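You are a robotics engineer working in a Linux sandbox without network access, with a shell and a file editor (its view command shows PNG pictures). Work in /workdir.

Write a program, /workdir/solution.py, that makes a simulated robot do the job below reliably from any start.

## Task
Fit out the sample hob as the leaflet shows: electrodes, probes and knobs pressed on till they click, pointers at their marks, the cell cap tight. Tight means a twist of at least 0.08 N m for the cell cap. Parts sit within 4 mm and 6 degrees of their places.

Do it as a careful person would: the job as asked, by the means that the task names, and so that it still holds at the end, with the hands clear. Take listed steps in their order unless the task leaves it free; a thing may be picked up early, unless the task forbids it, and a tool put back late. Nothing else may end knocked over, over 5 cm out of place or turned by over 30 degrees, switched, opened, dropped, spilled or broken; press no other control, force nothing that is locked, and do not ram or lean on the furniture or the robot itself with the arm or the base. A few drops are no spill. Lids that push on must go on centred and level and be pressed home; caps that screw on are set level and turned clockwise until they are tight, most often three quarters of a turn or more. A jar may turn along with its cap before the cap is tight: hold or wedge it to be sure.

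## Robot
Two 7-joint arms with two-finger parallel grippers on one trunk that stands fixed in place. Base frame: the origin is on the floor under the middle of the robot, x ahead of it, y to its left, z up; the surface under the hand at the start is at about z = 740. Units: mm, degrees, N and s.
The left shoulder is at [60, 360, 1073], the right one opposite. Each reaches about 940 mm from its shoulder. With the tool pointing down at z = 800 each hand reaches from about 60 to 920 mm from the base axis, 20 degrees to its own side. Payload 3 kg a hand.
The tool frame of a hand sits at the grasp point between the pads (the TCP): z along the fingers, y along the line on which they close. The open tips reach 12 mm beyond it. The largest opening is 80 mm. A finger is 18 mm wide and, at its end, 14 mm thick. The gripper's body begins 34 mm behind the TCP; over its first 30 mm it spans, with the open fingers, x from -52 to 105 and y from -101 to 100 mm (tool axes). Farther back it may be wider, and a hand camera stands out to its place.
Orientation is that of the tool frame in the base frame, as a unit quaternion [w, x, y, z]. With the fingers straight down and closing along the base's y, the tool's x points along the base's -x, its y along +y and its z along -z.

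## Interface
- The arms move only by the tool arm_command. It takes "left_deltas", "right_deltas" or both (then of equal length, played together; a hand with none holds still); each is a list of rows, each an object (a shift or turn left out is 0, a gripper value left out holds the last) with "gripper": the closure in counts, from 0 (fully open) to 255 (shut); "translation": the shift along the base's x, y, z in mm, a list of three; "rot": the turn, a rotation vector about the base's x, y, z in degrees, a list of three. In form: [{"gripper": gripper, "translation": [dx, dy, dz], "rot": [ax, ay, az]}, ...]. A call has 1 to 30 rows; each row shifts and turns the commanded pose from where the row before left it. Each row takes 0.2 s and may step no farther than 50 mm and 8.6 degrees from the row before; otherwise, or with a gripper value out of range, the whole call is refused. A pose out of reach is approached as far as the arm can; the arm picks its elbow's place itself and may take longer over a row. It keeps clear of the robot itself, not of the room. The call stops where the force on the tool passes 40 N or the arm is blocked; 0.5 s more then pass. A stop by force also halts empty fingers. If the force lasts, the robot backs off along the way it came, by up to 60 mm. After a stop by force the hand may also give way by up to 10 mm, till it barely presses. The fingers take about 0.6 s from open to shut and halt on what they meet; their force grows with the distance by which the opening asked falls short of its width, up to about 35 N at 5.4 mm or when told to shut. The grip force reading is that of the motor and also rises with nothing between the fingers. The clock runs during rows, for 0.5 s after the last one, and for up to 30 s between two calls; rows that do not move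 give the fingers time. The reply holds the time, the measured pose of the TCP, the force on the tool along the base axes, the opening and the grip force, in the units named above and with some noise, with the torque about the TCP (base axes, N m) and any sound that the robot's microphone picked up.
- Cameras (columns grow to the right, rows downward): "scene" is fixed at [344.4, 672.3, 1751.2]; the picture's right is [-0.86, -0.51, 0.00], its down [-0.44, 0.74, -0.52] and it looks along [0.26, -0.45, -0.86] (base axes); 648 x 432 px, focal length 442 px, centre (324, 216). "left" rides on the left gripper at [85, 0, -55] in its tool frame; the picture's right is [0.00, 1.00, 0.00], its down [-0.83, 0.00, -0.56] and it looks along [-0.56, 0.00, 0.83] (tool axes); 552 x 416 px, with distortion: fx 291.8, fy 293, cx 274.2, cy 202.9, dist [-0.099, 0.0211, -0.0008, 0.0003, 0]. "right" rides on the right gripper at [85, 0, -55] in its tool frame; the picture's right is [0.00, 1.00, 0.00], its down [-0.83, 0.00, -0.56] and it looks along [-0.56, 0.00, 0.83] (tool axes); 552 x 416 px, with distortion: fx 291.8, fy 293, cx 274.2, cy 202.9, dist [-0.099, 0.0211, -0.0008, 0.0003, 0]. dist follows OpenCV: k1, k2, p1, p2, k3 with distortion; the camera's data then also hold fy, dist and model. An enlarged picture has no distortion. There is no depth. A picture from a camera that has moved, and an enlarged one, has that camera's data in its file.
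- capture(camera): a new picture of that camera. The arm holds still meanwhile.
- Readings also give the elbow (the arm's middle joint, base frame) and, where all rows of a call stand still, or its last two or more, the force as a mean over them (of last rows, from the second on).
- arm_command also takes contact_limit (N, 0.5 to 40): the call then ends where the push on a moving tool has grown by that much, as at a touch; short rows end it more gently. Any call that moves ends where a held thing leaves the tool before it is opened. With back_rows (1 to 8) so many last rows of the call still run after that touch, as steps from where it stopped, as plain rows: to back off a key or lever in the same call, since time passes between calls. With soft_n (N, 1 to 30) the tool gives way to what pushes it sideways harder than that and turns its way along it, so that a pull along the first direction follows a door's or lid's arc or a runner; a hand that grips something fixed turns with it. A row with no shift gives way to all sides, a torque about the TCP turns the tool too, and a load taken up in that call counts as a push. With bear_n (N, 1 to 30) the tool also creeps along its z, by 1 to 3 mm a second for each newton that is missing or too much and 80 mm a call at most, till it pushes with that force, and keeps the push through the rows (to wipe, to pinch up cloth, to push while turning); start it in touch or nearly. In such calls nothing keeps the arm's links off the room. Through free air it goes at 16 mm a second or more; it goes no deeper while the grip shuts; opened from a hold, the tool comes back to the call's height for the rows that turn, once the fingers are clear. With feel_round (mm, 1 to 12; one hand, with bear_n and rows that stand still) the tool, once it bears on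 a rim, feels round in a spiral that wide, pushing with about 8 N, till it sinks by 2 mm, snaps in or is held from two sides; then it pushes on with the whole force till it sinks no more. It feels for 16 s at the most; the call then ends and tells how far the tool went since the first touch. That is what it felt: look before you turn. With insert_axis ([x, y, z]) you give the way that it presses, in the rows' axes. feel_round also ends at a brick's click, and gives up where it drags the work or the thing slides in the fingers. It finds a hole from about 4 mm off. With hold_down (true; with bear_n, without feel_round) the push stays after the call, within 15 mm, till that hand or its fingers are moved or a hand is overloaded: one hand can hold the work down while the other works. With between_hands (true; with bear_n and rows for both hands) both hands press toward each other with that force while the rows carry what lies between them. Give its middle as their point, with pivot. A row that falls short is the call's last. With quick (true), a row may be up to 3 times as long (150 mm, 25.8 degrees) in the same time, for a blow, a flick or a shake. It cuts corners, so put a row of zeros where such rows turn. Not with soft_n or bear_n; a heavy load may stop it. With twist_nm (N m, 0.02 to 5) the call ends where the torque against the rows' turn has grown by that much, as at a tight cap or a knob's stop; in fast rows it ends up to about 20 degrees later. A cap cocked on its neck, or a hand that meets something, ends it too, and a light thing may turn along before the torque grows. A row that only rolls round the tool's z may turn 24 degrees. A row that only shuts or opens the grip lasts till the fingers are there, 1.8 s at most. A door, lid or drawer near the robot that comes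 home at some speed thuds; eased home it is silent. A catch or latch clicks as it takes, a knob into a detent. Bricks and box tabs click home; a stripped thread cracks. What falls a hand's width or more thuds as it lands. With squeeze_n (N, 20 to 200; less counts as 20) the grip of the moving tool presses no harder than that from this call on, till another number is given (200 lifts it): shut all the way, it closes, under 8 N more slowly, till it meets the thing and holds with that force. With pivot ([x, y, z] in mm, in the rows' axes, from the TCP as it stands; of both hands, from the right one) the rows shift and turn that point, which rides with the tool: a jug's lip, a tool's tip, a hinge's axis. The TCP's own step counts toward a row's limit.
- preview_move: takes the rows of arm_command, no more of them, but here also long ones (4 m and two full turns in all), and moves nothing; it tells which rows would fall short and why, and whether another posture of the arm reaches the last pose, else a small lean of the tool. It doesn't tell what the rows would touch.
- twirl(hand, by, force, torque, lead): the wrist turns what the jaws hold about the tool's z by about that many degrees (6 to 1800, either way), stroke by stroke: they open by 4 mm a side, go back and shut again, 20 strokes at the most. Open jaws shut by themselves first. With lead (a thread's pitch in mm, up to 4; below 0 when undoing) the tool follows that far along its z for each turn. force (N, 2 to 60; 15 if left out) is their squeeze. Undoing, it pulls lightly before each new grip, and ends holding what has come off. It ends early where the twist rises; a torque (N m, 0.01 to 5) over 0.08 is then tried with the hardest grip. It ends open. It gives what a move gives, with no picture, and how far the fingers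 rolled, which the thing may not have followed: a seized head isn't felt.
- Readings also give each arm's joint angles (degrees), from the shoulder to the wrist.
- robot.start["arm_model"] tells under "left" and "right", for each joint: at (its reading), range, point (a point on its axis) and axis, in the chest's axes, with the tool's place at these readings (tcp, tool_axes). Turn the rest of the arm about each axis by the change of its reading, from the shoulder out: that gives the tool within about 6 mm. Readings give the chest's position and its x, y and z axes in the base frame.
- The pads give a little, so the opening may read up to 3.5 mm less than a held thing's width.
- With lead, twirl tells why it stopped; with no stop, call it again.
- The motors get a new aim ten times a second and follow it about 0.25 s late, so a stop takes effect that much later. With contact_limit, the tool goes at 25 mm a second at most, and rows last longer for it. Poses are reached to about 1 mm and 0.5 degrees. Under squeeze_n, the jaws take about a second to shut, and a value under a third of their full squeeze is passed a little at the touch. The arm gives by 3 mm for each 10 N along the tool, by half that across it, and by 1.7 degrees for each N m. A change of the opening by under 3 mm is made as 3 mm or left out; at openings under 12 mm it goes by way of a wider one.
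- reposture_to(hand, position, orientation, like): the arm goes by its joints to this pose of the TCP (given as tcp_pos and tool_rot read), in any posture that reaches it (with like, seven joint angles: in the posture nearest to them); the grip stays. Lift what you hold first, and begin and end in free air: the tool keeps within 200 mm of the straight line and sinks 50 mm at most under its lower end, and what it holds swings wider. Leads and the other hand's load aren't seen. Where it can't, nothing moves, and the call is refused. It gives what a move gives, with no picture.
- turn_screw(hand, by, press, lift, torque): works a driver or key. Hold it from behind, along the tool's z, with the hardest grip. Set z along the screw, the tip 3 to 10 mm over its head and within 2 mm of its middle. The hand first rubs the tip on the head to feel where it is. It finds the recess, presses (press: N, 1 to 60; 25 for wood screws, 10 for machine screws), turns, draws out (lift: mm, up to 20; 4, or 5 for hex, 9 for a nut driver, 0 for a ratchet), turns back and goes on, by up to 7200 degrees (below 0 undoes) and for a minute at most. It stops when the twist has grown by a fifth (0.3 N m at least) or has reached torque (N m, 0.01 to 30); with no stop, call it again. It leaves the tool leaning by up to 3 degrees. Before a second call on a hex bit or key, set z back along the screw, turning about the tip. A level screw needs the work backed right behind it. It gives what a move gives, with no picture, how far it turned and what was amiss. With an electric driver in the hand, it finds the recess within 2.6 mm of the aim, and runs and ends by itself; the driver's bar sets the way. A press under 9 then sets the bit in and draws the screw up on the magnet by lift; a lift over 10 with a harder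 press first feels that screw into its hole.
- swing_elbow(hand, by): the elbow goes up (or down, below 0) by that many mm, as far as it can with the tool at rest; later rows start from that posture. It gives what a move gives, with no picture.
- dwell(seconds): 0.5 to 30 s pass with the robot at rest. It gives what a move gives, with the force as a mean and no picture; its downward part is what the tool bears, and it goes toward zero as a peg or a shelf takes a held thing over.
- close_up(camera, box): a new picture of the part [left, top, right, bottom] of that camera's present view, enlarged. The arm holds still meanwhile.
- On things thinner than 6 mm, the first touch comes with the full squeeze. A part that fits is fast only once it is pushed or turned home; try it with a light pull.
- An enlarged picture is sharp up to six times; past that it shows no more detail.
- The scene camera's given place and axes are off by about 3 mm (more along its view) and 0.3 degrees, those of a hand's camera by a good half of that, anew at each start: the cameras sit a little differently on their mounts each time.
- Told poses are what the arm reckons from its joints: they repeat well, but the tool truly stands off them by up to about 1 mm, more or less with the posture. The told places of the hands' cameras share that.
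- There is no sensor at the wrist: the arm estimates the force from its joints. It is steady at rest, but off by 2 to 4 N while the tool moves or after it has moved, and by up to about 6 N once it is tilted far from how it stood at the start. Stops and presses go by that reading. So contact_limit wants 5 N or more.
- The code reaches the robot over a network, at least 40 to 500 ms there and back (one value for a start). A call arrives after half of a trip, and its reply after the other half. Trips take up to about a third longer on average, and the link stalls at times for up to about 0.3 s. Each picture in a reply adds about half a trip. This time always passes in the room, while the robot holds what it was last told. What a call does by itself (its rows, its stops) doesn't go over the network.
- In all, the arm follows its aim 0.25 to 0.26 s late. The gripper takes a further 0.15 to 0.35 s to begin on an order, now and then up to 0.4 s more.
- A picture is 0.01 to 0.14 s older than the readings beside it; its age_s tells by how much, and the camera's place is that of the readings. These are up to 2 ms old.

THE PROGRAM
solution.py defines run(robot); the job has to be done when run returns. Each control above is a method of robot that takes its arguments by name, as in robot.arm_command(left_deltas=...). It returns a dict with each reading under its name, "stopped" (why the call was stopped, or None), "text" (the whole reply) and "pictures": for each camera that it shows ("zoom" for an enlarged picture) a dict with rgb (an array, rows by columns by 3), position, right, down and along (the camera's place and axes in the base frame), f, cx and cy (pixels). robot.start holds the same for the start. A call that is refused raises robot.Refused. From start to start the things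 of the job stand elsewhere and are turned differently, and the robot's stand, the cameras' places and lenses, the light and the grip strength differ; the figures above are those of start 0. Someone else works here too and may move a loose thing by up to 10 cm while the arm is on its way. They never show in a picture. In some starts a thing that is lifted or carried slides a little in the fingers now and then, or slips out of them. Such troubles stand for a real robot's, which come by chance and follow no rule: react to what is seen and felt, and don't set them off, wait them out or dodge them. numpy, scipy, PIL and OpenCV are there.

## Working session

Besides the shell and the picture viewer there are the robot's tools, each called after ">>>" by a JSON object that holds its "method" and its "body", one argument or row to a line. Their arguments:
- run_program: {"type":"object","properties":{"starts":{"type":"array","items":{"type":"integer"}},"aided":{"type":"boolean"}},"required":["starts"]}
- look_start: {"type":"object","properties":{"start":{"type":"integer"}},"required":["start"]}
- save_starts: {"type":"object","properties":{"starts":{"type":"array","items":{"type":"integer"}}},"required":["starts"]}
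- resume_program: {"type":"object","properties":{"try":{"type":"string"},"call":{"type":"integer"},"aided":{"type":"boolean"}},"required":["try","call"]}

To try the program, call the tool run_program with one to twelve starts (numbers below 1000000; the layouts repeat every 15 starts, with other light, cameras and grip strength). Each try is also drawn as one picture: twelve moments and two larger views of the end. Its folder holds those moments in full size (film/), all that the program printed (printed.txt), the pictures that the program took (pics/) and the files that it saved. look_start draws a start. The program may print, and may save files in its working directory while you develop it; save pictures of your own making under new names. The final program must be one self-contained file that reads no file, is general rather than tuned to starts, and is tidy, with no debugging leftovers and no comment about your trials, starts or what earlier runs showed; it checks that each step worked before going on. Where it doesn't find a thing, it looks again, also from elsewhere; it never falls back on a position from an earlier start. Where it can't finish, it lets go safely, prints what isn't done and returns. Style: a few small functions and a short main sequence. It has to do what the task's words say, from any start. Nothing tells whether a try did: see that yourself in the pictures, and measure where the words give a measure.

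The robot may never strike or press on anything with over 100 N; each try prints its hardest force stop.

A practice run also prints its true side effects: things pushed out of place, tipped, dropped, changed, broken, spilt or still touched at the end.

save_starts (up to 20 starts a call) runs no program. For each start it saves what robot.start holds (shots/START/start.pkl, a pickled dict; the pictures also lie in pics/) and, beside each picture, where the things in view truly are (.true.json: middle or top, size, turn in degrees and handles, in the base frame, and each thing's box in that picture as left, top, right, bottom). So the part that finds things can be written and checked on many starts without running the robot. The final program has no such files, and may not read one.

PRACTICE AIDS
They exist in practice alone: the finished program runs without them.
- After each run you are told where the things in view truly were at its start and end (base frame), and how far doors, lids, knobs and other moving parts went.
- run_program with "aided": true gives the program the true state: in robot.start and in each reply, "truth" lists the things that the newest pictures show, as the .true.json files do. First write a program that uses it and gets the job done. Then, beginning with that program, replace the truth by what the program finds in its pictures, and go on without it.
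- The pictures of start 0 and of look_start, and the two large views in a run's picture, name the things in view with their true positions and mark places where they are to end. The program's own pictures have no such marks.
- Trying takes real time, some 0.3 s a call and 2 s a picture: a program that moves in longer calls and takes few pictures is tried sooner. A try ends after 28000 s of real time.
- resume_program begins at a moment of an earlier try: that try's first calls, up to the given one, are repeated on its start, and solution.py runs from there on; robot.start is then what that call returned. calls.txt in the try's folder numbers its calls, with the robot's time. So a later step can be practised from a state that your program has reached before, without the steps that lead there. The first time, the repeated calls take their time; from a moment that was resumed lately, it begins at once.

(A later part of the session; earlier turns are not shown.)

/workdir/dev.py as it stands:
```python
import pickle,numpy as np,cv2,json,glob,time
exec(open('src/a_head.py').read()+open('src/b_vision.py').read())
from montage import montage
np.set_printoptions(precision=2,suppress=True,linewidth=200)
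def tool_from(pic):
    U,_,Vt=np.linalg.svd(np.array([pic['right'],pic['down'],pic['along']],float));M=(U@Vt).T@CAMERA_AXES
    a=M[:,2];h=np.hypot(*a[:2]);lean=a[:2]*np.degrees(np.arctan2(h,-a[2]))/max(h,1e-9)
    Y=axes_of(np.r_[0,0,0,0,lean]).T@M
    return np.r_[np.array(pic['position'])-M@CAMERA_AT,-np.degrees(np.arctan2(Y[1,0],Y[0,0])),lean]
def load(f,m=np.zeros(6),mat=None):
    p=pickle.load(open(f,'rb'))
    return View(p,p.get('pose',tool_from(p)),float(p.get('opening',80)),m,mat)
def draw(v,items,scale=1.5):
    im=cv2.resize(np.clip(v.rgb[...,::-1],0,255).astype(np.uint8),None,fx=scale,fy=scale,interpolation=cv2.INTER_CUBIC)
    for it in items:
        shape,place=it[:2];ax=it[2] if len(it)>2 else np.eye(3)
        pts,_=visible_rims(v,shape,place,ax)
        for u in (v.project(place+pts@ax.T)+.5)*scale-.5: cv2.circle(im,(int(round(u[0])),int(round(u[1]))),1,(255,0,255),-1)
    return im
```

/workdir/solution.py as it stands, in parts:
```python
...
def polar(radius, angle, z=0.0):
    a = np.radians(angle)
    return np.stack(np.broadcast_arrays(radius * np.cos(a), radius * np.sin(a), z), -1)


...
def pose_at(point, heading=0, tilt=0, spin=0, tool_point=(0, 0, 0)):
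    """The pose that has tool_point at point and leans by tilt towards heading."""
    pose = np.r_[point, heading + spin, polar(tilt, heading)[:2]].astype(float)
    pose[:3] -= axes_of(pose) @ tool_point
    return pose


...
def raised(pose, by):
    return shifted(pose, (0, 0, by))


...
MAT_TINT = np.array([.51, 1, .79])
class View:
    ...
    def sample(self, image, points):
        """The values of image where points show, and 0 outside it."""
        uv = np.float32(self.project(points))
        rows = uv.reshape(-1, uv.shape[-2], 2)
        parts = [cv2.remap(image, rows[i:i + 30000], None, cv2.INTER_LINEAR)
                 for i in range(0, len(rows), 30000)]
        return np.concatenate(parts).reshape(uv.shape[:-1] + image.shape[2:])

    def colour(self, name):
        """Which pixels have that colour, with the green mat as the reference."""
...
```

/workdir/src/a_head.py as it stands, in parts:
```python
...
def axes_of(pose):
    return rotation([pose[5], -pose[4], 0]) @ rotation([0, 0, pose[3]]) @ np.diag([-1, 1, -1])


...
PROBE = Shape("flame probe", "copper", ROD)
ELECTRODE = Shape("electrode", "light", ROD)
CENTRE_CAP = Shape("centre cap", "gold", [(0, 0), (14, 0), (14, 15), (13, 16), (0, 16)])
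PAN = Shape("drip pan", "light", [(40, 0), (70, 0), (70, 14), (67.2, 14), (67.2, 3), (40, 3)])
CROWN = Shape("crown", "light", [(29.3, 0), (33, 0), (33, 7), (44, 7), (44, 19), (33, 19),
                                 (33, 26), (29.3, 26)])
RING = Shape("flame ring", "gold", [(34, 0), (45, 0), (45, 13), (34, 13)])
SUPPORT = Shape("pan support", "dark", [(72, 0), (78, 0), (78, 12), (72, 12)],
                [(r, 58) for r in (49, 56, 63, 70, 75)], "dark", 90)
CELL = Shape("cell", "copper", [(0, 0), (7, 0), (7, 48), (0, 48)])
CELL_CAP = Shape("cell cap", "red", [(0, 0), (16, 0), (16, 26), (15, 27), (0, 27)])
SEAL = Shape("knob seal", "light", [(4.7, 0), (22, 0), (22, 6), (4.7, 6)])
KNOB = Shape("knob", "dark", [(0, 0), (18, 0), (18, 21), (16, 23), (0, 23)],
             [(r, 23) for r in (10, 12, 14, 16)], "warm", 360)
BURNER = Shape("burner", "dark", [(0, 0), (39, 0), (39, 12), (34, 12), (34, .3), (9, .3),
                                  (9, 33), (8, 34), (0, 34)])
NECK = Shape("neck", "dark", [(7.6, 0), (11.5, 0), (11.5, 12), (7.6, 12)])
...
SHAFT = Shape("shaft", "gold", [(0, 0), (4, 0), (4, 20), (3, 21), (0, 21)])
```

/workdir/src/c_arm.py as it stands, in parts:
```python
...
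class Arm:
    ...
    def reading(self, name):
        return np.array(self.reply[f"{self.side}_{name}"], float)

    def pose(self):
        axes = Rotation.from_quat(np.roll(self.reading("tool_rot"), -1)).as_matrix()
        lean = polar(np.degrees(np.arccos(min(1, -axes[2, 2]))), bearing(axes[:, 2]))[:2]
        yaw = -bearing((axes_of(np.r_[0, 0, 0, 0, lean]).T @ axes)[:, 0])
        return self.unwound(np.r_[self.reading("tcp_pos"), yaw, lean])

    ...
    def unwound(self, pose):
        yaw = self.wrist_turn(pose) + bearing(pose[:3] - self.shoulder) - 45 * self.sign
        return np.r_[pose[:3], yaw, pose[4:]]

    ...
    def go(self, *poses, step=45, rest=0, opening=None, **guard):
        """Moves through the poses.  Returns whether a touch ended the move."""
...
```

View /workdir/start0/pics/000_scene.png

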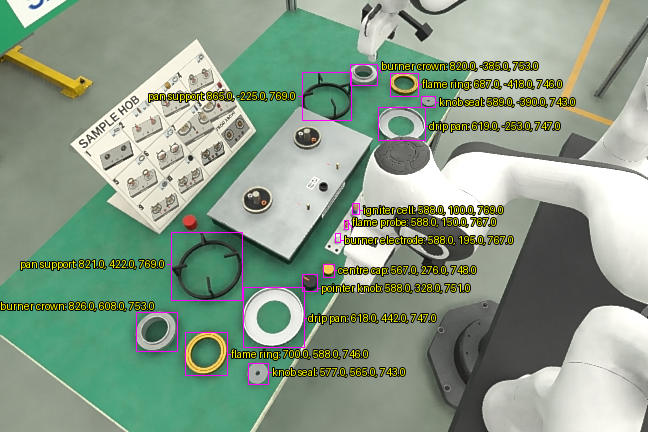

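```bash
cd /workdir && cat runs/014_start13/log.txt | cut -c1-260; cat runs/014_start12/log.txt | cut -c1-200; cat montage.py; ls runs/014_start3 | head -5; ls runs/014_start3/pics | head -5
```

```text
41s c18 p6 FIT burner [809.2 -23.5 797.8] [1.27, -0.83, 2.48, 0.1, -0.02, -0.08] 0.64
43s c20 p7 FIT shaft [683.9  23.6 797.8] [0.0, 0.0, 0.0, 0.0, 0.0, 0.0] 0.64
62s c29 p10 FIT burner [810.5 221.9 798. ] [-0.27, -0.3, 2.74, 0.06, -0.11, -0.04] 0.65
64s c31 p11 FIT shaft [684.8 175.2 798. ] [0.0, 0.0, 0.0, 0.0, 0.0, 0.0] 0.77
64s c31 p11 FIT neck [685.1 100.1 798. ] [0.0, 0.0, 0.0, 0.0, 0.0, 0.0] 0.63
64s c31 p11 CAP [946.8 402.6 740. ] 44.23
107s c55 p23 SETBACK flame probe (left hand) can't pin down the flame probe (left hand)
111s c57 p24 PLAN electrode (left hand) [588.2 195.4 746. ] 0 3.0 0 180 0 0 0
120s c63 p25 HELD electrode (left hand) [ 0.8  1.3 -0.1] [2.  0.3 0. ] 0.56
121s c64 p25 DOWN electrode (left hand) 6.2 9.8
123s c65 p25   ! heard: snap
129s c69 p26 SEAT electrode (left hand) [-2.7  1.1 -2.4] [1.1 1.9 0. ] 0.59
138s c72 p27 PLAN flame probe (right hand) [587.2  48.7 746. ] 0 6.33 10 180 0 0 0
145s c77 p27   ! right hand out of reach, approached as far as the arm can: row 6 (row 6: joint 1 at its end (1 is at the shoulder); short by 20.0 mm and 0.0 degrees)
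145s c78 p28 HELD flame probe (right hand) [-4.2 -1.8  0.5] [1.  1.3 0. ] 0.51
146s c79 p28 DOWN flame probe (right hand) 40.9 9.8
152s c80 p28   ! right hand out of reach, approached as far as the arm can: row 24 (row 24: joint 1 at its end (1 is at the shoulder); short by 3.0 mm and 0.0 degrees)
152s c80 p28 NO CLICK
156s c84 p29 SEAT flame probe (right hand) [  0.   -0.5 -16.8] [-2.1  0.3  0. ] 0.77
159s c86 p30 PLAN electrode (right hand) [587.1   3.6 746. ] 0 9.67 20 180 0 0 0
163s c88 p30 SETBACK electrode (right hand) the fingers met something above the electrode (right hand)
168s c94 p33 PLAN centre cap (right hand) [585.9 -71.3 740. ] 0 8.0 15 180 0 30 30.08
172s c96 p33 SETBACK centre cap (right hand) the fingers met something above the centre cap (right hand)
178s c102 p36 PLAN drip pan (right hand) [ 676.3 -236.7  740. ] 0 3.25 0 180 0 270 255.08
181s c104 p36 SETBACK drip pan (right hand) the fingers met something above the drip pan (right hand)
190s c111 p39 PLAN centre cap (left hand) [604.5 261.5 740. ] 0 61.67 35 180 6 30 30.08
201s c117 p40 HELD centre cap (left hand) [1.5 0.9 0.2] [ 0.3 -0.2  0. ] 0.85
203s c118 p40 DOWN centre cap (left hand) 9.3 26.8
207s c122 p41 SEAT centre cap (left hand) [ 0.6  0.1 -0.2] [-0.5 -0.2  0. ] 0.97
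210s c124 p42 PLAN drip pan (left hand) [645.5 430.2 740. ] 0 3.0 0 0 0 120 120.08
219s c130 p43 HELD drip pan (left hand) [-2.6  0.5 -4.2] [0.3 0.8 0. ] 0.42
222s c131 p43 DOWN drip pan (left hand) 14.3 1.8
226s c135 p44 SEAT drip pan (left hand) [0.5 0.8 0. ] [ 0.1 -0.2  0. ] 0.66
229s c137 p45 PLAN crown (left hand) [871.1 606.8 740. ] 0 8.33 25 180 0 15 15.08
238s c143 p46 HELD crown (left hand) [1.4 0.1 0.2] [-0.2 -0.   0. ] 0.75
241s c144 p46 DOWN crown (left hand) 4.0 64.8
245s c148 p47 SEAT crown (left hand) [ 0.5  0.9 -0. ] [-0.  -0.2  0. ] 0.82
251s c151 p48 PLAN crown (right hand) [ 850.1 -418.5  740. ] 0 5.0 15 180 0 345 345.08
254s c153 p48 SETBACK crown (right hand) the fingers met something above the crown (right hand)
259s c159 p51 PLAN flame ring (right hand) [ 706.5 -382.1  740. ] 0 9.31 0 180 0 255 240.08
262s c161 p51 SETBACK flame ring (right hand) the fingers met something above the flame ring (right hand)
270s c168 p54 PLAN flame ring (left hand) [695.6 577.5 740. ] 0 11.0 0 0 0 105 105.08
280s c174 p55 HELD flame ring (left hand) [ 0.3  0.9 -0.3] [0.2 0.1 0. ] 0.8
282s c175 p55 DOWN flame ring (left hand) 1.5 10.0
286s c179 p56 SEAT flame ring (left hand) [-0.1 -0.3 -0.5] [-0.2  0.1  0. ] 0.82
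288s c181 p57 PLAN pan support (left hand) [817.4 428.4 740. ] 40.24 0.09 0 180 0 220.24 225.08
298s c187 p58 HELD pan support (left hand) [2.5 4.2 0.1] [-2.3  0.5  0. ] 0.63
301s c188 p58 DOWN pan support (left hand) -0.1 5.6
305s c192 p59 SEAT pan support (left hand) [-1.4  0.2 -1.3] [-0.3 -2.7  0. ] 0.65
312s c195 p60 PLAN pan support (right hand) [ 867.  -241.7  740. ] -42.72 0.04 0 0 0 227.28 225.08
315s c197 p60 SETBACK pan support (right hand) the fingers met something above the pan support (right hand)
324s c204 p63 PLAN cell (left hand) [588.4 100.2 744. ] 0 0.0 0 180 0 45 45
332s c210 p64 HELD cell (left hand) [-0.1  0.9 -0.4] [0.4 0.6 0. ] 0.95
336s c211 p64 DOWN cell (left hand) -0.2 12.6
339s c215 p65 SEAT cell (left hand) [-1.1 -1.7 -1.5] [-1.3  0.3  0. ] 0.8
343s c217 p66 PLAN cell cap (left hand) [945.3 402.1 740. ] 0 39.33 40 180 0 15 15
353s c223 p67 HELD cell cap (left hand) [1.3 0.7 0.1] [-0.1 -0.   0. ] 0.85
355s c224 p67 DOWN cell cap (left hand) 0.6 31.2
359s c228 p68 SEAT cell cap (left hand) [ 1.5  0.5 -4.8] [ 0.2 -2.   0. ] 0.92
411s c232 p68   ! fingers rolled: 720.0
411s c232 p68   ! strokes: 5
411s c232 p68 TWIRL [ 685.   100.   831.8 -180.     0.2    0. ] None
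438s c233 p68   ! fingers rolled: 167.0
438s c233 p68   ! strokes: 3
438s c233 p68   ! stopped: the twist at the wrist rose to the torque asked for
438s c233 p68 TWIRL [ 684.6  100.   830.2 -128.7    0.7   -0.3] the twist at the wrist rose to the torque asked for
440s c236 p69 SEAT cell cap (left hand) [-0.1 -0.1 -9.8] [ 0.1 -0.2  0. ] 0.72
444s c238 p70 PLAN knob seal (left hand) [582.7 565.5 740. ] 0 0.0 0 180 0 45 45.08
449s c241 p70 SETBACK knob seal (left hand) the grip on the knob seal (left hand) is 35 mm wide
457s c248 p73 PLAN knob seal (right hand) [ 561.9 -405.4  740. ] 0 0.0 0 0 0 45 45.08
460s c250 p73 SETBACK knob seal (right hand) the fingers met something above the knob seal (right hand)
466s c256 p76 PLAN knob (right hand) [ 558.9 -131.4  740. ] 1.09 0.09 0 180 0 226.09 225.08
470s c258 p76 SETBACK knob (right hand) the fingers met something above the knob (right hand)
479s c265 p79 PLAN knob (left hand) [612.1 309.8 740. ] -0.1 11.04 0 180 0 134.9 135.08
488s c271 p80 HELD knob (left hand) [-0.1 -0.3  0. ] [ 0.2 -0.1  0. ] 0.93
490s c272 p80 DOWN knob (left hand) 10.8 35.2
492s c273 p80   ! heard: snap
497s c277 p81 SEAT knob (left hand) [ 0.1  0.  -0.6] [0.2 0.2 0. ] 0.89
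500s c278 p81 END [('drip pan', [810.0, 222.0, 805.0], -93.0, 0), ('burner crown', [810.0, 222.0, 816.0], -92.0, 0), ('flame ring', [810.0, 221.0, 828.0], -87.0, 0), ('centre cap', [811.0, 222.0, 828.0], -91.0, 0), ('pan support', [811.0, 221.0, 827.0], -90.0,
19s c9 p3 Traceback (most recent call last):
  File "solution.py", line 1062, in run
    try: _run(spy)
         ~~~~^^^^^
  File "solution.py", line 999, in run
    bench = survey(robot)
  File "solution.py", line 789, in survey
    bench.hob = hob = find_hob(middle)
                      ~~~~~~~~^^^^^^^^
  File "solution.py", line 684, in find_hob
    raise Setback("can't see the hob")
<run_path>.Setback: can't see the hob

19s c9 p3 END [('drip pan', [645.0, 430.0, 747.0], -90.0, 0), ('burner crown', [868.0, 605.0, 753.0], -95.0, 0), ('flame ring', [695.0, 620.0, 746.0], -109.0, 0), ('centre cap', [565.0, 259.0, 748.0],
import sys, cv2, numpy as np
def montage(files,cols,out,scale=1.0):
    ims=[cv2.imread(f) if isinstance(f,str) else f for f in files]
    ims=[cv2.resize(i,None,fx=scale,fy=scale,interpolation=cv2.INTER_AREA if scale<1 else cv2.INTER_CUBIC) for i in ims]
    h=max(i.shape[0] for i in ims);w=max(i.shape[1] for i in ims)
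    rows=(len(ims)+cols-1)//cols
    M=np.zeros((rows*h,cols*w,3),np.uint8)
    for k,i in enumerate(ims):
        M[k//cols*h:k//cols*h+i.shape[0],k%cols*w:k%cols*w+i.shape[1]]=i
    cv2.imwrite(out,M)
if __name__=='__main__':
    montage(sys.argv[4:],int(sys.argv[2]),sys.argv[1],float(sys.argv[3]))
calls.txt
film
film.png
fits.pkl
log.txt
000_left.json
000_left.png
000_right.json
000_right.png
000_scene.json
```

```bash
cd /workdir && cat > show.py <<'EOF'
import sys
from dev import *
SH={s.name:s for s in (PROBE,ELECTRODE,CENTRE_CAP,PAN,CROWN,RING,SUPPORT,CELL,CELL_CAP,SEAL,KNOB,BURNER,NECK,SHAFT)}
def show(run,ns,out='m.png',cols=3,scale=.8,marks=True):
    F=pickle.load(open(f'runs/{run}/fits.pkl','rb')) if glob.glob(f'runs/{run}/fits.pkl') else []
    ims=[]
    for n in ns:
        p=pickle.load(open(f'runs/{run}/v{n}.pkl','rb'))
        v=load(f'runs/{run}/v{n}.pkl',p['mount'],p['mat'])
        its=[(SH[f['shape']],f['place'],f['axes']) for f in F if n in f['views'] and f['shape'] in SH] if marks else []
        im=draw(v,its[-2:],1.5);im=cv2.resize(im,(int(552*scale),int(416*scale)),interpolation=cv2.INTER_AREA)
        cv2.putText(im,str(n),(4,18),0,.6,(0,255,255),2);ims.append(im)
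    while len(ims)%cols: ims.append(ims[0]*0)
    cv2.imwrite(out,np.vstack([np.hstack(ims[i:i+cols]) for i in range(0,len(ims),cols)]))
if __name__=='__main__':
    a=sys.argv[1:];o=dict(x.split('=') for x in a if '=' in x)
    show(a[0],[int(x) for x in a[1:] if '=' not in x],o.get('o','m.png'),int(o.get('c',3)),float(o.get('s',.8)),int(o.get('m',1)))
EOF
python show.py 014_start3 17 22 23 24 25 26 27 28 29
```

```text
(no output)
```

View /workdir/m.png

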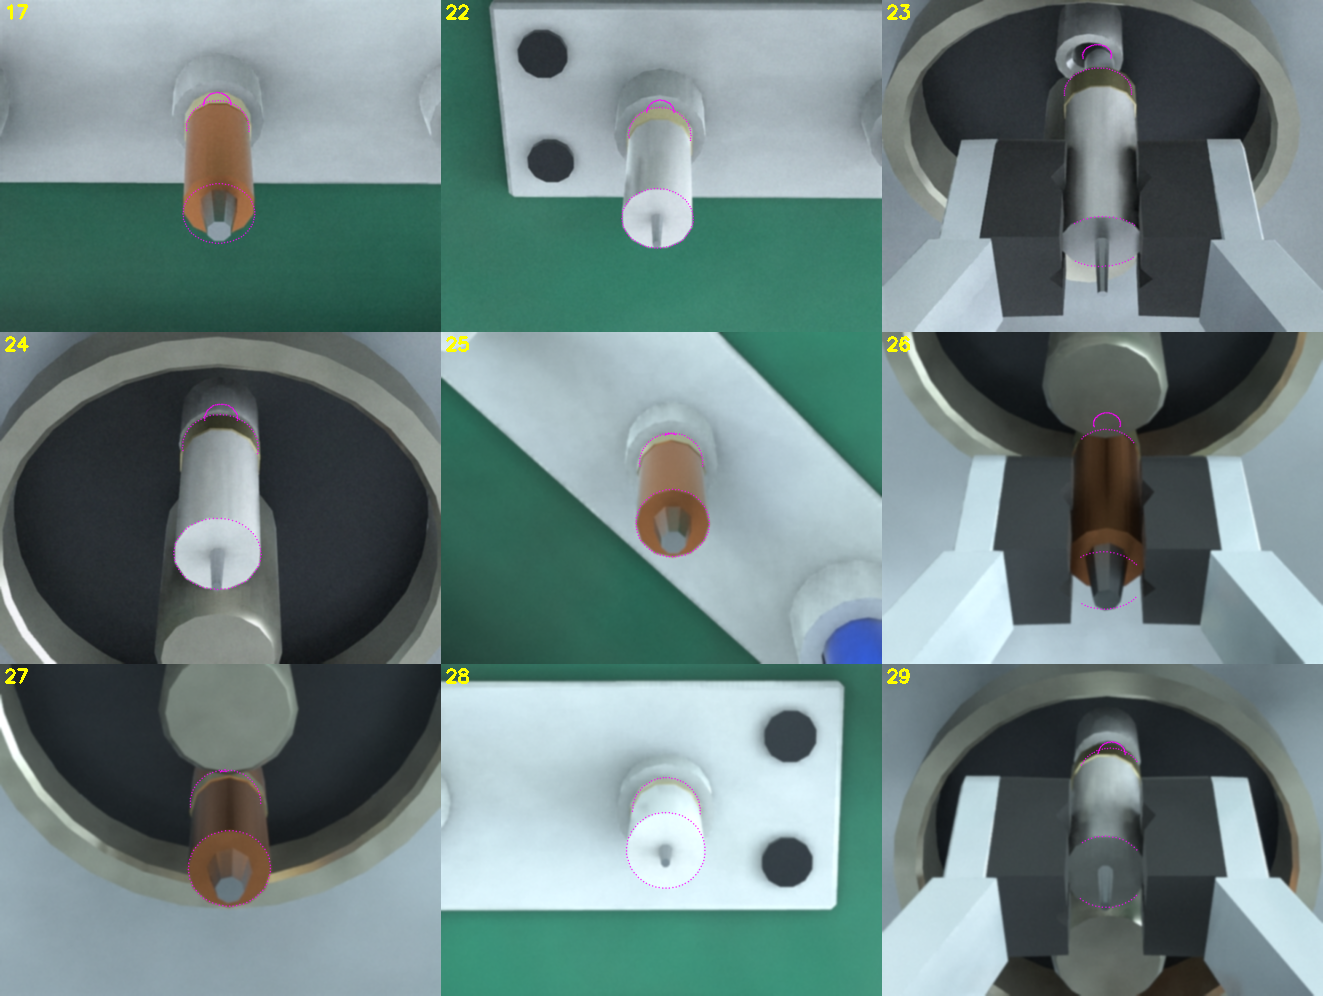

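```bash
cd /workdir && sed -n '72,78p;88,92p' runs/014_start3/calls.txt | cut -c1-400; wc runs/014_start3/*.txt; python - <<'EOF'
import pickle
for r,ns in (('014_start3',[17,23,24,26,27,29,30,74,75]),('014_start13',[25,26,80,81])):
  for n in ns:
    p=pickle.load(open(f'runs/{r}/v{n}.pkl','rb'))
    print(r,n,p['pose'].round(1),p['opening'],[(t['name'],t['centre'],t['tilt']) for t in p['truth'] if t['name'] in('flame probe','burner electrode','pointer knob')])
print(p['truth'][0])
EOF
```

```text
72 130.2 s arm_command
73 130.3 s close_up
74 131.5 s arm_command
75 133.5 s arm_command
76 135.9 s arm_command
77 137.0 s arm_command
78 138.4 s arm_command
88 156.9 s close_up
89 158.2 s arm_command
90 160.2 s arm_command
91 161.7 s arm_command
92 162.7 s arm_command
  319  1276  7245 runs/014_start3/calls.txt
   94  1479  7423 runs/014_start3/log.txt
    0     0     0 runs/014_start3/printed.txt
  413  2755 14668 total
014_start3 17 [ 5.881e+02  1.476e+02  8.554e+02 -1.000e-01 -0.000e+00 -3.000e-01] 79.6 [('burner electrode', [588.0, 195.0, 767.0], 0), ('flame probe', [588.0, 150.0, 767.0], 0), ('pointer knob', [595.0, 328.0, 751.0], 0)]
014_start3 23 [ 8.309e+02  2.209e+02  8.430e+02 -1.800e+02 -1.000e-01  1.000e-01] 9.9 [('burner electrode', [832.0, 220.0, 830.0], 1), ('flame probe', [588.0, 150.0, 767.0], 0), ('pointer knob', [595.0, 328.0, 751.0], 0)]
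014_start3 24 [ 8.313e+02  2.209e+02  9.031e+02 -1.800e+02 -5.000e-01 -1.000e-01] 79.9 [('burner electrode', [832.0, 222.0, 823.0], 0), ('flame probe', [588.0, 150.0, 767.0], 0), ('pointer knob', [595.0, 328.0, 751.0], 0)]
014_start3 26 [ 7.901e+02 -2.180e+01  8.432e+02  1.797e+02  1.000e+01  1.000e-01] 9.9 [('burner electrode', [832.0, 222.0, 823.0], 0), ('flame probe', [588.0, 150.0, 767.0], 0), ('pointer knob', [595.0, 328.0, 751.0], 0)]
014_start3 27 [ 7.763e+02 -2.150e+01  9.025e+02  1.798e+02  1.020e+01  1.000e-01] 79.9 [('burner electrode', [832.0, 222.0, 823.0], 0), ('flame probe', [588.0, 150.0, 767.0], 0), ('pointer knob', [595.0, 328.0, 751.0], 0)]
014_start3 29 [ 8.323e+02 -2.160e+01  8.437e+02  1.798e+02  2.000e+01 -2.000e-01] 9.9 [('burner electrode', [832.0, 222.0, 823.0], 0), ('flame probe', [588.0, 150.0, 767.0], 0), ('pointer knob', [595.0, 328.0, 751.0], 0)]
014_start3 30 [ 8.061e+02 -2.210e+01  9.005e+02  1.798e+02  2.000e+01  2.000e-01] 79.9 [('burner electrode', [832.0, 222.0, 823.0], 0), ('flame probe', [588.0, 150.0, 767.0], 0), ('pointer knob', [595.0, 328.0, 751.0], 0)]
014_start3 74 [ 6.858e+02  2.730e+01  8.429e+02  4.490e+01 -0.000e+00  1.000e-01] 35.4 [('burner electrode', [832.0, 222.0, 823.0], 0), ('flame probe', [588.0, 150.0, 767.0], 0), ('pointer knob', [595.0, 328.0, 751.0], 0)]
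014_start3 75 [ 6.860e+02  2.700e+01  8.893e+02  4.490e+01 -0.000e+00  1.000e-01] 79.9 [('burner electrode', [832.0, 222.0, 823.0], 0), ('flame probe', [588.0, 150.0, 767.0], 0), ('pointer knob', [595.0, 328.0, 751.0], 0)]
014_start13 25 [ 8.308e+02  2.204e+02  8.422e+02 -1.800e+02 -2.000e-01 -1.000e-01] 9.8 [('burner electrode', [832.0, 220.0, 829.0], 2), ('flame probe', [588.0, 150.0, 767.0], 0), ('pointer knob', [612.0, 310.0, 751.0], 0)]
014_start13 26 [ 8.310e+02  2.203e+02  9.026e+02 -1.800e+02  1.000e-01 -1.000e-01] 79.6 [('burner electrode', [832.0, 222.0, 822.0], 0), ('flame probe', [588.0, 150.0, 767.0], 0), ('pointer knob', [612.0, 310.0, 751.0], 0)]
014_start13 80 [ 6.845e+02  1.744e+02  8.414e+02 -4.500e+01  2.000e-01  2.000e-01] 35.2 [('burner electrode', [832.0, 222.0, 822.0], 0), ('flame probe', [588.0, 150.0, 767.0], 0), ('pointer knob', [685.0, 174.0, 836.0], 0)]
014_start13 81 [ 6.840e+02  1.744e+02  8.891e+02 -4.490e+01 -2.000e-01  2.000e-01] 80.0 [('burner electrode', [832.0, 222.0, 822.0], 0), ('flame probe', [588.0, 150.0, 767.0], 0), ('pointer knob', [685.0, 175.0, 817.0], 0)]
{'name': 'drip pan', 'centre': [810.0, 222.0, 805.0], 'size': [140.0, 140.0, 14.0], 'yaw': -93.0, 'tilt': 0, 'foot_top_z': [798.0, 812.0]}
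```

```bash
cd /workdir && python show.py 014_start3 38 39 53 54 56 57 68 69 71 72 59 60 c=4 s=.65
```

```text
(no output)
```

View /workdir/m.png

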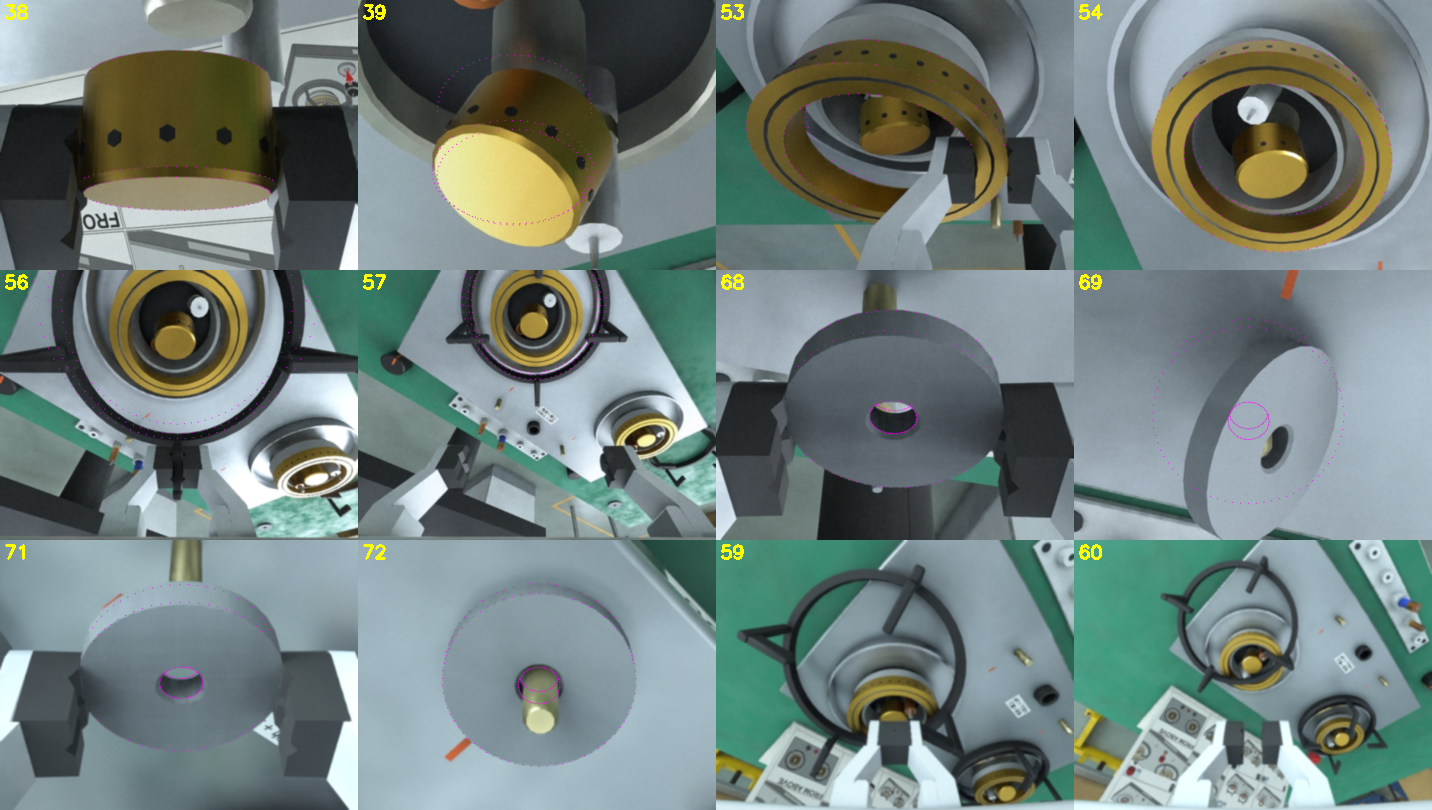

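```bash
cd /workdir && python - <<'EOF'
from dev import *
s=pickle.load(open('shots/0/start.pkl','rb'))
for side in ('left','right'):
    m=s['arm_model'][side]
    print(side, m if not isinstance(m,dict) else {k:(v if k!='joints' else [(j['at'],j['range'],j['point'],j['axis']) for j in v]) for k,v in m.items()})
for r,ns in (('014_start3',[38,53,56,59,60,68,71]),('014_start13',[40,43,58])):
  for n in ns:
    p=pickle.load(open(f'runs/{r}/v{n}.pkl','rb'))
    print(r,n,p['pose'].round(1),p['opening'],[(t['name'],t['centre'],t['tilt']) for t in p['truth'] if np.hypot(*(np.array(t['centre'])-p['pose'][:3])[:2])<90 and t['centre'][2]>828])
F=pickle.load(open('runs/014_start3/fits.pkl','rb'))
for r in ('014_start3','014_start13'):
  for f in pickle.load(open(f'runs/{r}/fits.pkl','rb')):
    p=pickle.load(open(f'runs/{r}/v{f["views"][0]}.pkl','rb'))
    if p['opening']<70: print(r,f['views'],f['shape'],((f['place']-p['pose'][:3])@axes_of(p['pose'])).round(1),round(f['q'],2))
EOF
python show.py 014_start12 1 2 3 s=.85
```

```text
left {'at': [3.62, -26.43, 2.94, 151.13, 1.59, 55.24, 5.32], 'range': [[-164.0, 164.0], [-99.0, 99.0], [-164.0, 164.0], [6.0, 174.0], [-164.0, 164.0], [-33.0, 179.0], [-209.0, 119.0]], 'point': [[60.0, 360.0, 0.0], [60.0, 360.0, 0.0], [-80.4, 368.9, 283.0], [-7.0, 360.0, 319.6], [353.8, 323.9, 168.7], [353.8, 323.9, 168.7], [441.5, 315.7, 61.8]], 'axis': [[0.0, 0.0, -1.0], [0.0632, 0.998, 0.0], [0.4442, -0.0281, -0.8955], [0.109, 0.9938, 0.0229], [-0.8184, 0.0767, 0.5695], [0.0933, 0.9956, 0.0], [-0.0007, 0.0, 1.0]], 'slides': [False, False, False, False, False, False, False], 'tcp': [441.5, 315.7, -38.2], 'tool_axes': [[-1.0, 0.0005, -0.0007], [0.0005, 1.0, 0.0], [0.0007, 0.0, -1.0]]}
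right {'at': [13.58, 17.82, 4.76, 94.61, -1.55, 67.66, 18.87], 'range': [[-164.0, 164.0], [-99.0, 99.0], [-164.0, 164.0], [6.0, 174.0], [-164.0, 164.0], [-33.0, 179.0], [-209.0, 119.0]], 'point': [[60.0, -360.0, 0.0], [60.0, -360.0, 0.0], [154.0, -337.3, 300.8], [228.5, -312.3, 275.7], [595.3, -190.4, 205.8], [595.3, -190.4, 205.8], [678.6, -162.2, 98.8]], 'axis': [[0.0, 0.0, 1.0], [-0.2349, 0.972, 0.0], [0.2975, 0.0719, 0.952], [-0.3108, 0.9501, 0.0254], [0.8759, 0.2967, -0.3805], [-0.3207, 0.9472, 0.0003], [-0.0004, 0.0002, -1.0]], 'slides': [False, False, False, False, False, False, False], 'tcp': [678.5, -162.1, -1.2], 'tool_axes': [[-1.0, 0.0028, 0.0004], [0.0028, 1.0, 0.0002], [-0.0004, 0.0002, -1.0]]}
014_start3 38 [807.5 221.7 860.2 -30.   21.7 -12.5] 27.2 [('centre cap', [808.0, 220.0, 851.0], 0)]
014_start3 53 [ 809.5  178.9  859.9 -180.2    0.5   -0.2] 11.9 [('flame ring', [809.0, 216.0, 849.0], 0), ('centre cap', [808.0, 220.0, 834.0], 25)]
014_start3 56 [ 771.3  180.8  899.4 -135.1    0.3   -0. ] 5.4 [('flame ring', [809.0, 216.0, 832.0], 6), ('centre cap', [808.0, 220.0, 834.0], 25), ('pan support', [808.0, 216.0, 863.0], 10)]
014_start3 59 [772.  -60.1 898.5  44.8  -0.2   0.2] 0.0 [('pan support', [786.0, -79.0, 846.0], 17)]
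014_start3 60 [772.2 -60.1 998.5  44.8  -0.2   0.2] 9.9 [('pan support', [786.0, -79.0, 846.0], 17)]
014_start3 68 [ 684.5  172.5  839.1 -164.    -0.9   -1.2] 38.8 [('knob seal', [686.0, 172.0, 830.0], 3)]
014_start3 71 [687.3  27.8 846.1  44.3   2.   -0.7] 38.4 [('knob seal', [687.0, 26.0, 836.0], 2)]
014_start13 40 [ 802.5  216.3  861.  -150.    30.3   17.5] 26.8 [('centre cap', [811.0, 221.0, 851.0], 0)]
014_start13 43 [ 775.1  279.4  859.7 -150.     0.1   -0.3] 1.8 [('drip pan', [806.0, 220.0, 843.0], 2)]
014_start13 58 [ 770.7  181.5  899.3 -134.9    0.2   -0.2] 5.6 [('pan support', [810.0, 221.0, 872.0], 0)]
014_start3 [13] cell cap [-33.9 -22.  119.3] 0.88
014_start3 [14] cell cap [ -1.6 -25.6  62.8] 0.73
014_start3 [15] cell cap [ -2.2 -26.2  62.5] 0.73
014_start3 [16] cell [-0.9  0.6 51.9] 0.9
014_start3 [23] electrode [ 1.1 -1.2 34.8] 0.62
014_start3 [26] flame probe [-7.7 -0.1 33.4] 0.32
014_start3 [29] electrode [-14.2   0.7  36.8] 0.57
014_start3 [32] centre cap [-4.2  0.5 17.1] 0.85
014_start3 [35] drip pan [  0.7 -68.4  17.4] 0.69
014_start3 [38] centre cap [ 6.2 -0.1 15.5] 0.98
014_start3 [41] drip pan [-0.3 68.  17.8] 0.76
014_start3 [44] crown [-20.8  -0.1  26.5] 0.76
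014_start3 [47] crown [-6.9 -0.6 32.4] 0.68
014_start3 [50] flame ring [  1.9 -39.9  17.2] 0.8
014_start3 [53] flame ring [ -0.  -39.   16.5] 0.82
014_start3 [56] pan support [52.5 -0.9 59. ] 0.34
014_start3 [62] cell [ 2.8 -1.7 52.2] 0.99
014_start3 [68] knob seal [-4.7 -0.1 17.2] 0.64
014_start3 [71] knob seal [-9.  -0.3 20.5] 0.52
014_start3 [74] knob [ 1.  -0.3 16.9] 0.91
014_start3 [77] knob [ 3.2 -0.8 16.7] 0.93
014_start13 [25] electrode [ 0.8 -1.3 35.7] 0.56
014_start13 [28] flame probe [-9.4  1.8 33.4] 0.51
014_start13 [40] centre cap [-1.9 -0.1 20.3] 0.85
014_start13 [43] drip pan [-2.  66.9 21.1] 0.42
014_start13 [46] crown [-12.5   0.3  31.1] 0.75
014_start13 [55] flame ring [ 0.6 38.7 17.7] 0.8
014_start13 [58] pan support [58.7 -1.2 56.1] 0.63
014_start13 [64] cell [ 0.6 -0.6 52.9] 0.95
014_start13 [67] cell cap [-12.9  -0.3  21.1] 0.85
014_start13 [80] knob [-0.2 -0.3 16.7] 0.93
```

View /workdir/m.png

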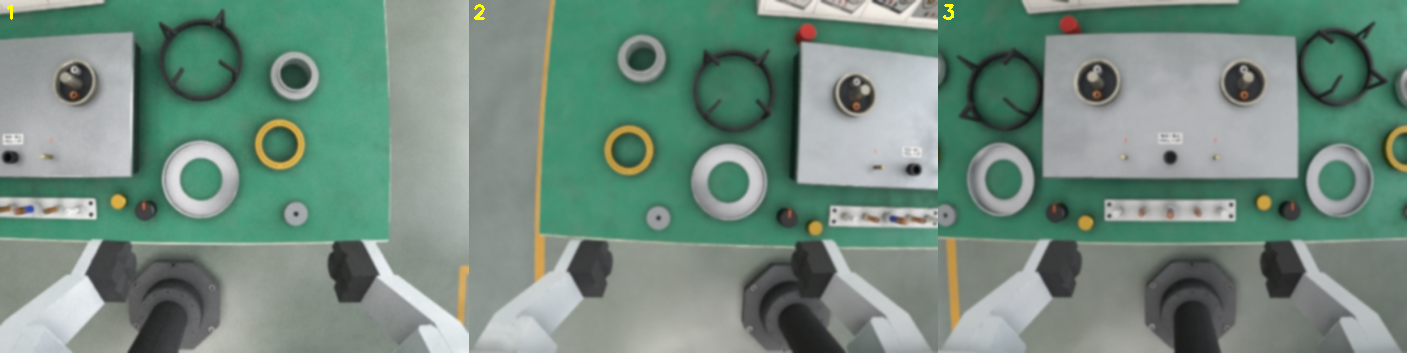

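```bash
cd /workdir && cat > exp1.py <<'EOF'
def run(robot):
    np.set_printoptions(precision=2,suppress=True,linewidth=200)
    L=open('log.txt','w')
    def P(tag,arm,want): print(tag,'meas-aim',arm.pose()-arm.aim,'meas-want',arm.pose()-arm.unwound(want),'q',arm.reading('joint angles').round(0),'F',arm.reading('wrist_force'),file=L,flush=True)
    for side in('left','right'):
        arm=Arm(robot,side);s=arm.sign
        for p in (pose_at((588,100+50*s,880),0,10,180),pose_at((810,100+122*s,900),0,20,180),pose_at((600,100+400*s,860),60,0,0),pose_at((685,100+75*s,900),45,0,0)):
            arm.go(p);P('go',arm,p)
            arm.go(rest=2);P(' rest',arm,p)
            for k in range(2):
                arm.go(arm.aim+arm.unwound(p)-arm.pose(),rest=1);P(' fix',arm,p)
            arm.go(raised(arm.aim,-10),step=2,contact_limit=6);P(' down',arm,raised(p,-10))
            arm.go(raised(arm.aim,-20),step=10,contact_limit=6);P(' down',arm,raised(p,-30))
            arm.go(raised(arm.aim,30));P(' up',arm,p)
        arm.go(np.r_[480,450*s,1000,arm.aim[3:]])
EOF
cat src/[a-f]_*.py exp1.py > solution.py; python - <<'EOF'
exec(open('/workdir/dev.py').read().replace("src/","/workdir/src/"))
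exec(open('src/c_arm.py').read()+open('src/d_bench.py').read())
v=load('runs/014_start12/v3.pkl')
print(v.mat)
for p in ([810,222,802],[810,-22,802]):
    for r in (20,25,29,32,48): print(r,(np.log(v.sample(v.rgb,p+polar(r,np.arange(0,360,30)))/v.mat*MAT_TINT))[:,1], v.sample(v.colour('dark'),p+polar(r,np.arange(0,360,30))).mean())
print(np.log(v.sample(v.rgb,p+polar(29,np.arange(0,360,30)))/v.mat*MAT_TINT))
EOF
```

```text
[ 58.9  116.57  92.01]
20 [ 0.16  0.27  0.   -0.91 -0.83 -0.82 -0.56 -1.07 -0.9  -0.82 -0.85 -0.82] 0.6666667
25 [ 0.2  -0.82 -1.01 -1.03 -0.92 -0.88 -0.44 -1.04 -0.82 -0.79 -0.84 -1.06] 0.8333333
29 [ 0.1  -0.94 -0.92 -0.97 -0.95 -0.89 -0.84 -0.9  -0.75 -0.78 -0.87 -1.09] 0.9114583
32 [-0.49 -0.62 -0.53 -0.43 -0.54 -0.46 -0.27 -0.19 -0.17 -0.31 -0.51 -0.77] 0.5194499
48 [0.22 0.27 0.32 0.32 0.29 0.3  0.28 0.21 0.22 0.28 0.29 0.26] 0.0
20 [ 0.23 -0.92 -0.74 -0.74 -0.81 -0.96 -0.34 -0.68 -0.75 -0.76  0.17  0.29] 0.6666667
25 [ 0.28 -0.98 -0.8  -0.77 -0.8  -0.93 -0.38 -0.8  -0.78 -0.85 -0.8  -0.75] 0.822347
29 [ 0.03 -0.9  -0.67 -0.59 -0.63 -0.75 -0.78 -0.82 -0.85 -0.94 -0.99 -0.99] 0.8483073
32 [-0.46 -0.22  0.01  0.04 -0.04 -0.08 -0.27 -0.55 -0.75 -0.82 -0.69 -0.58] 0.4547526
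48 [0.33 0.33 0.35 0.37 0.33 0.3  0.33 0.37 0.39 0.36 0.36 0.37] 0.0
[[ 0.05  0.03  0.02]
 [-0.89 -0.9  -0.89]
 [-0.67 -0.67 -0.66]
 [-0.58 -0.59 -0.61]
 [-0.62 -0.63 -0.65]
 [-0.73 -0.75 -0.76]
 [-0.5  -0.78 -0.99]
 [-0.81 -0.82 -0.79]
 [-0.86 -0.85 -0.81]
 [-0.93 -0.94 -0.91]
 [-0.98 -0.99 -1.  ]
 [-0.98 -0.99 -1.04]]
```

>>> {"method": "run_program", "body": {
  "starts": [3],
  "aided": true
}}

```text
start 3: the program ran to its end; ended at 90 s after 59 calls; force stops 0; side effects: none; picture: runs/015_start3/film.png
truly, at the start (base frame, mm): drip pan middle [623.0, 443.0, 747.0], turned -100.0 degrees; burner crown middle [902.0, 621.0, 753.0], turned -60.0 degrees; flame ring middle [689.0, 623.0, 746.0], turned -82.0 degrees; centre cap middle [599.0, 277.0, 748.0], turned -100.0 degrees; pan support middle [821.0, 427.0, 769.0], turned -89.0 degrees; knob seal middle [569.0, 588.0, 743.0], turned -78.0 degrees; drip pan middle [624.0, -245.0, 747.0], turned -100.0 degrees; burner crown middle [874.0, -424.0, 753.0], turned -78.0 degrees; flame ring middle [704.0, -410.0, 746.0], turned -109.0 degrees; centre cap middle [602.0, -60.0, 748.0], turned -72.0 degrees; pan support middle [845.0, -232.0, 769.0], turned -91.0 degrees; knob seal middle [587.0, -375.0, 743.0], turned -54.0 degrees; igniter cell middle [588.0, 100.0, 769.0], turned -90.0 degrees; burner electrode middle [588.0, 195.0, 767.0], turned -90.0 degrees; flame probe middle [588.0, 150.0, 767.0], turned -90.0 degrees; pointer knob middle [595.0, 328.0, 751.0], turned -90.0 degrees
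truly, at the end (base frame, mm): drip pan middle [623.0, 443.0, 747.0], turned -100.0 degrees; burner crown middle [902.0, 621.0, 753.0], turned -60.0 degrees; flame ring middle [689.0, 623.0, 746.0], turned -82.0 degrees; centre cap middle [599.0, 277.0, 748.0], turned -100.0 degrees; pan support middle [821.0, 427.0, 769.0], turned -89.0 degrees; knob seal middle [569.0, 588.0, 743.0], turned -78.0 degrees; drip pan middle [624.0, -245.0, 747.0], turned -100.0 degrees; burner crown middle [874.0, -424.0, 753.0], turned -78.0 degrees; flame ring middle [704.0, -410.0, 746.0], turned -109.0 degrees; centre cap middle [602.0, -60.0, 748.0], turned -72.0 degrees; pan support middle [845.0, -232.0, 769.0], turned -91.0 degrees; knob seal middle [587.0, -375.0, 743.0], turned -54.0 degrees; igniter cell middle [588.0, 100.0, 769.0], turned -90.0 degrees; burner electrode middle [588.0, 195.0, 767.0], turned -90.0 degrees; flame probe middle [588.0, 150.0, 767.0], turned -90.0 degrees; pointer knob middle [595.0, 328.0, 751.0], turned -90.0 degrees
```

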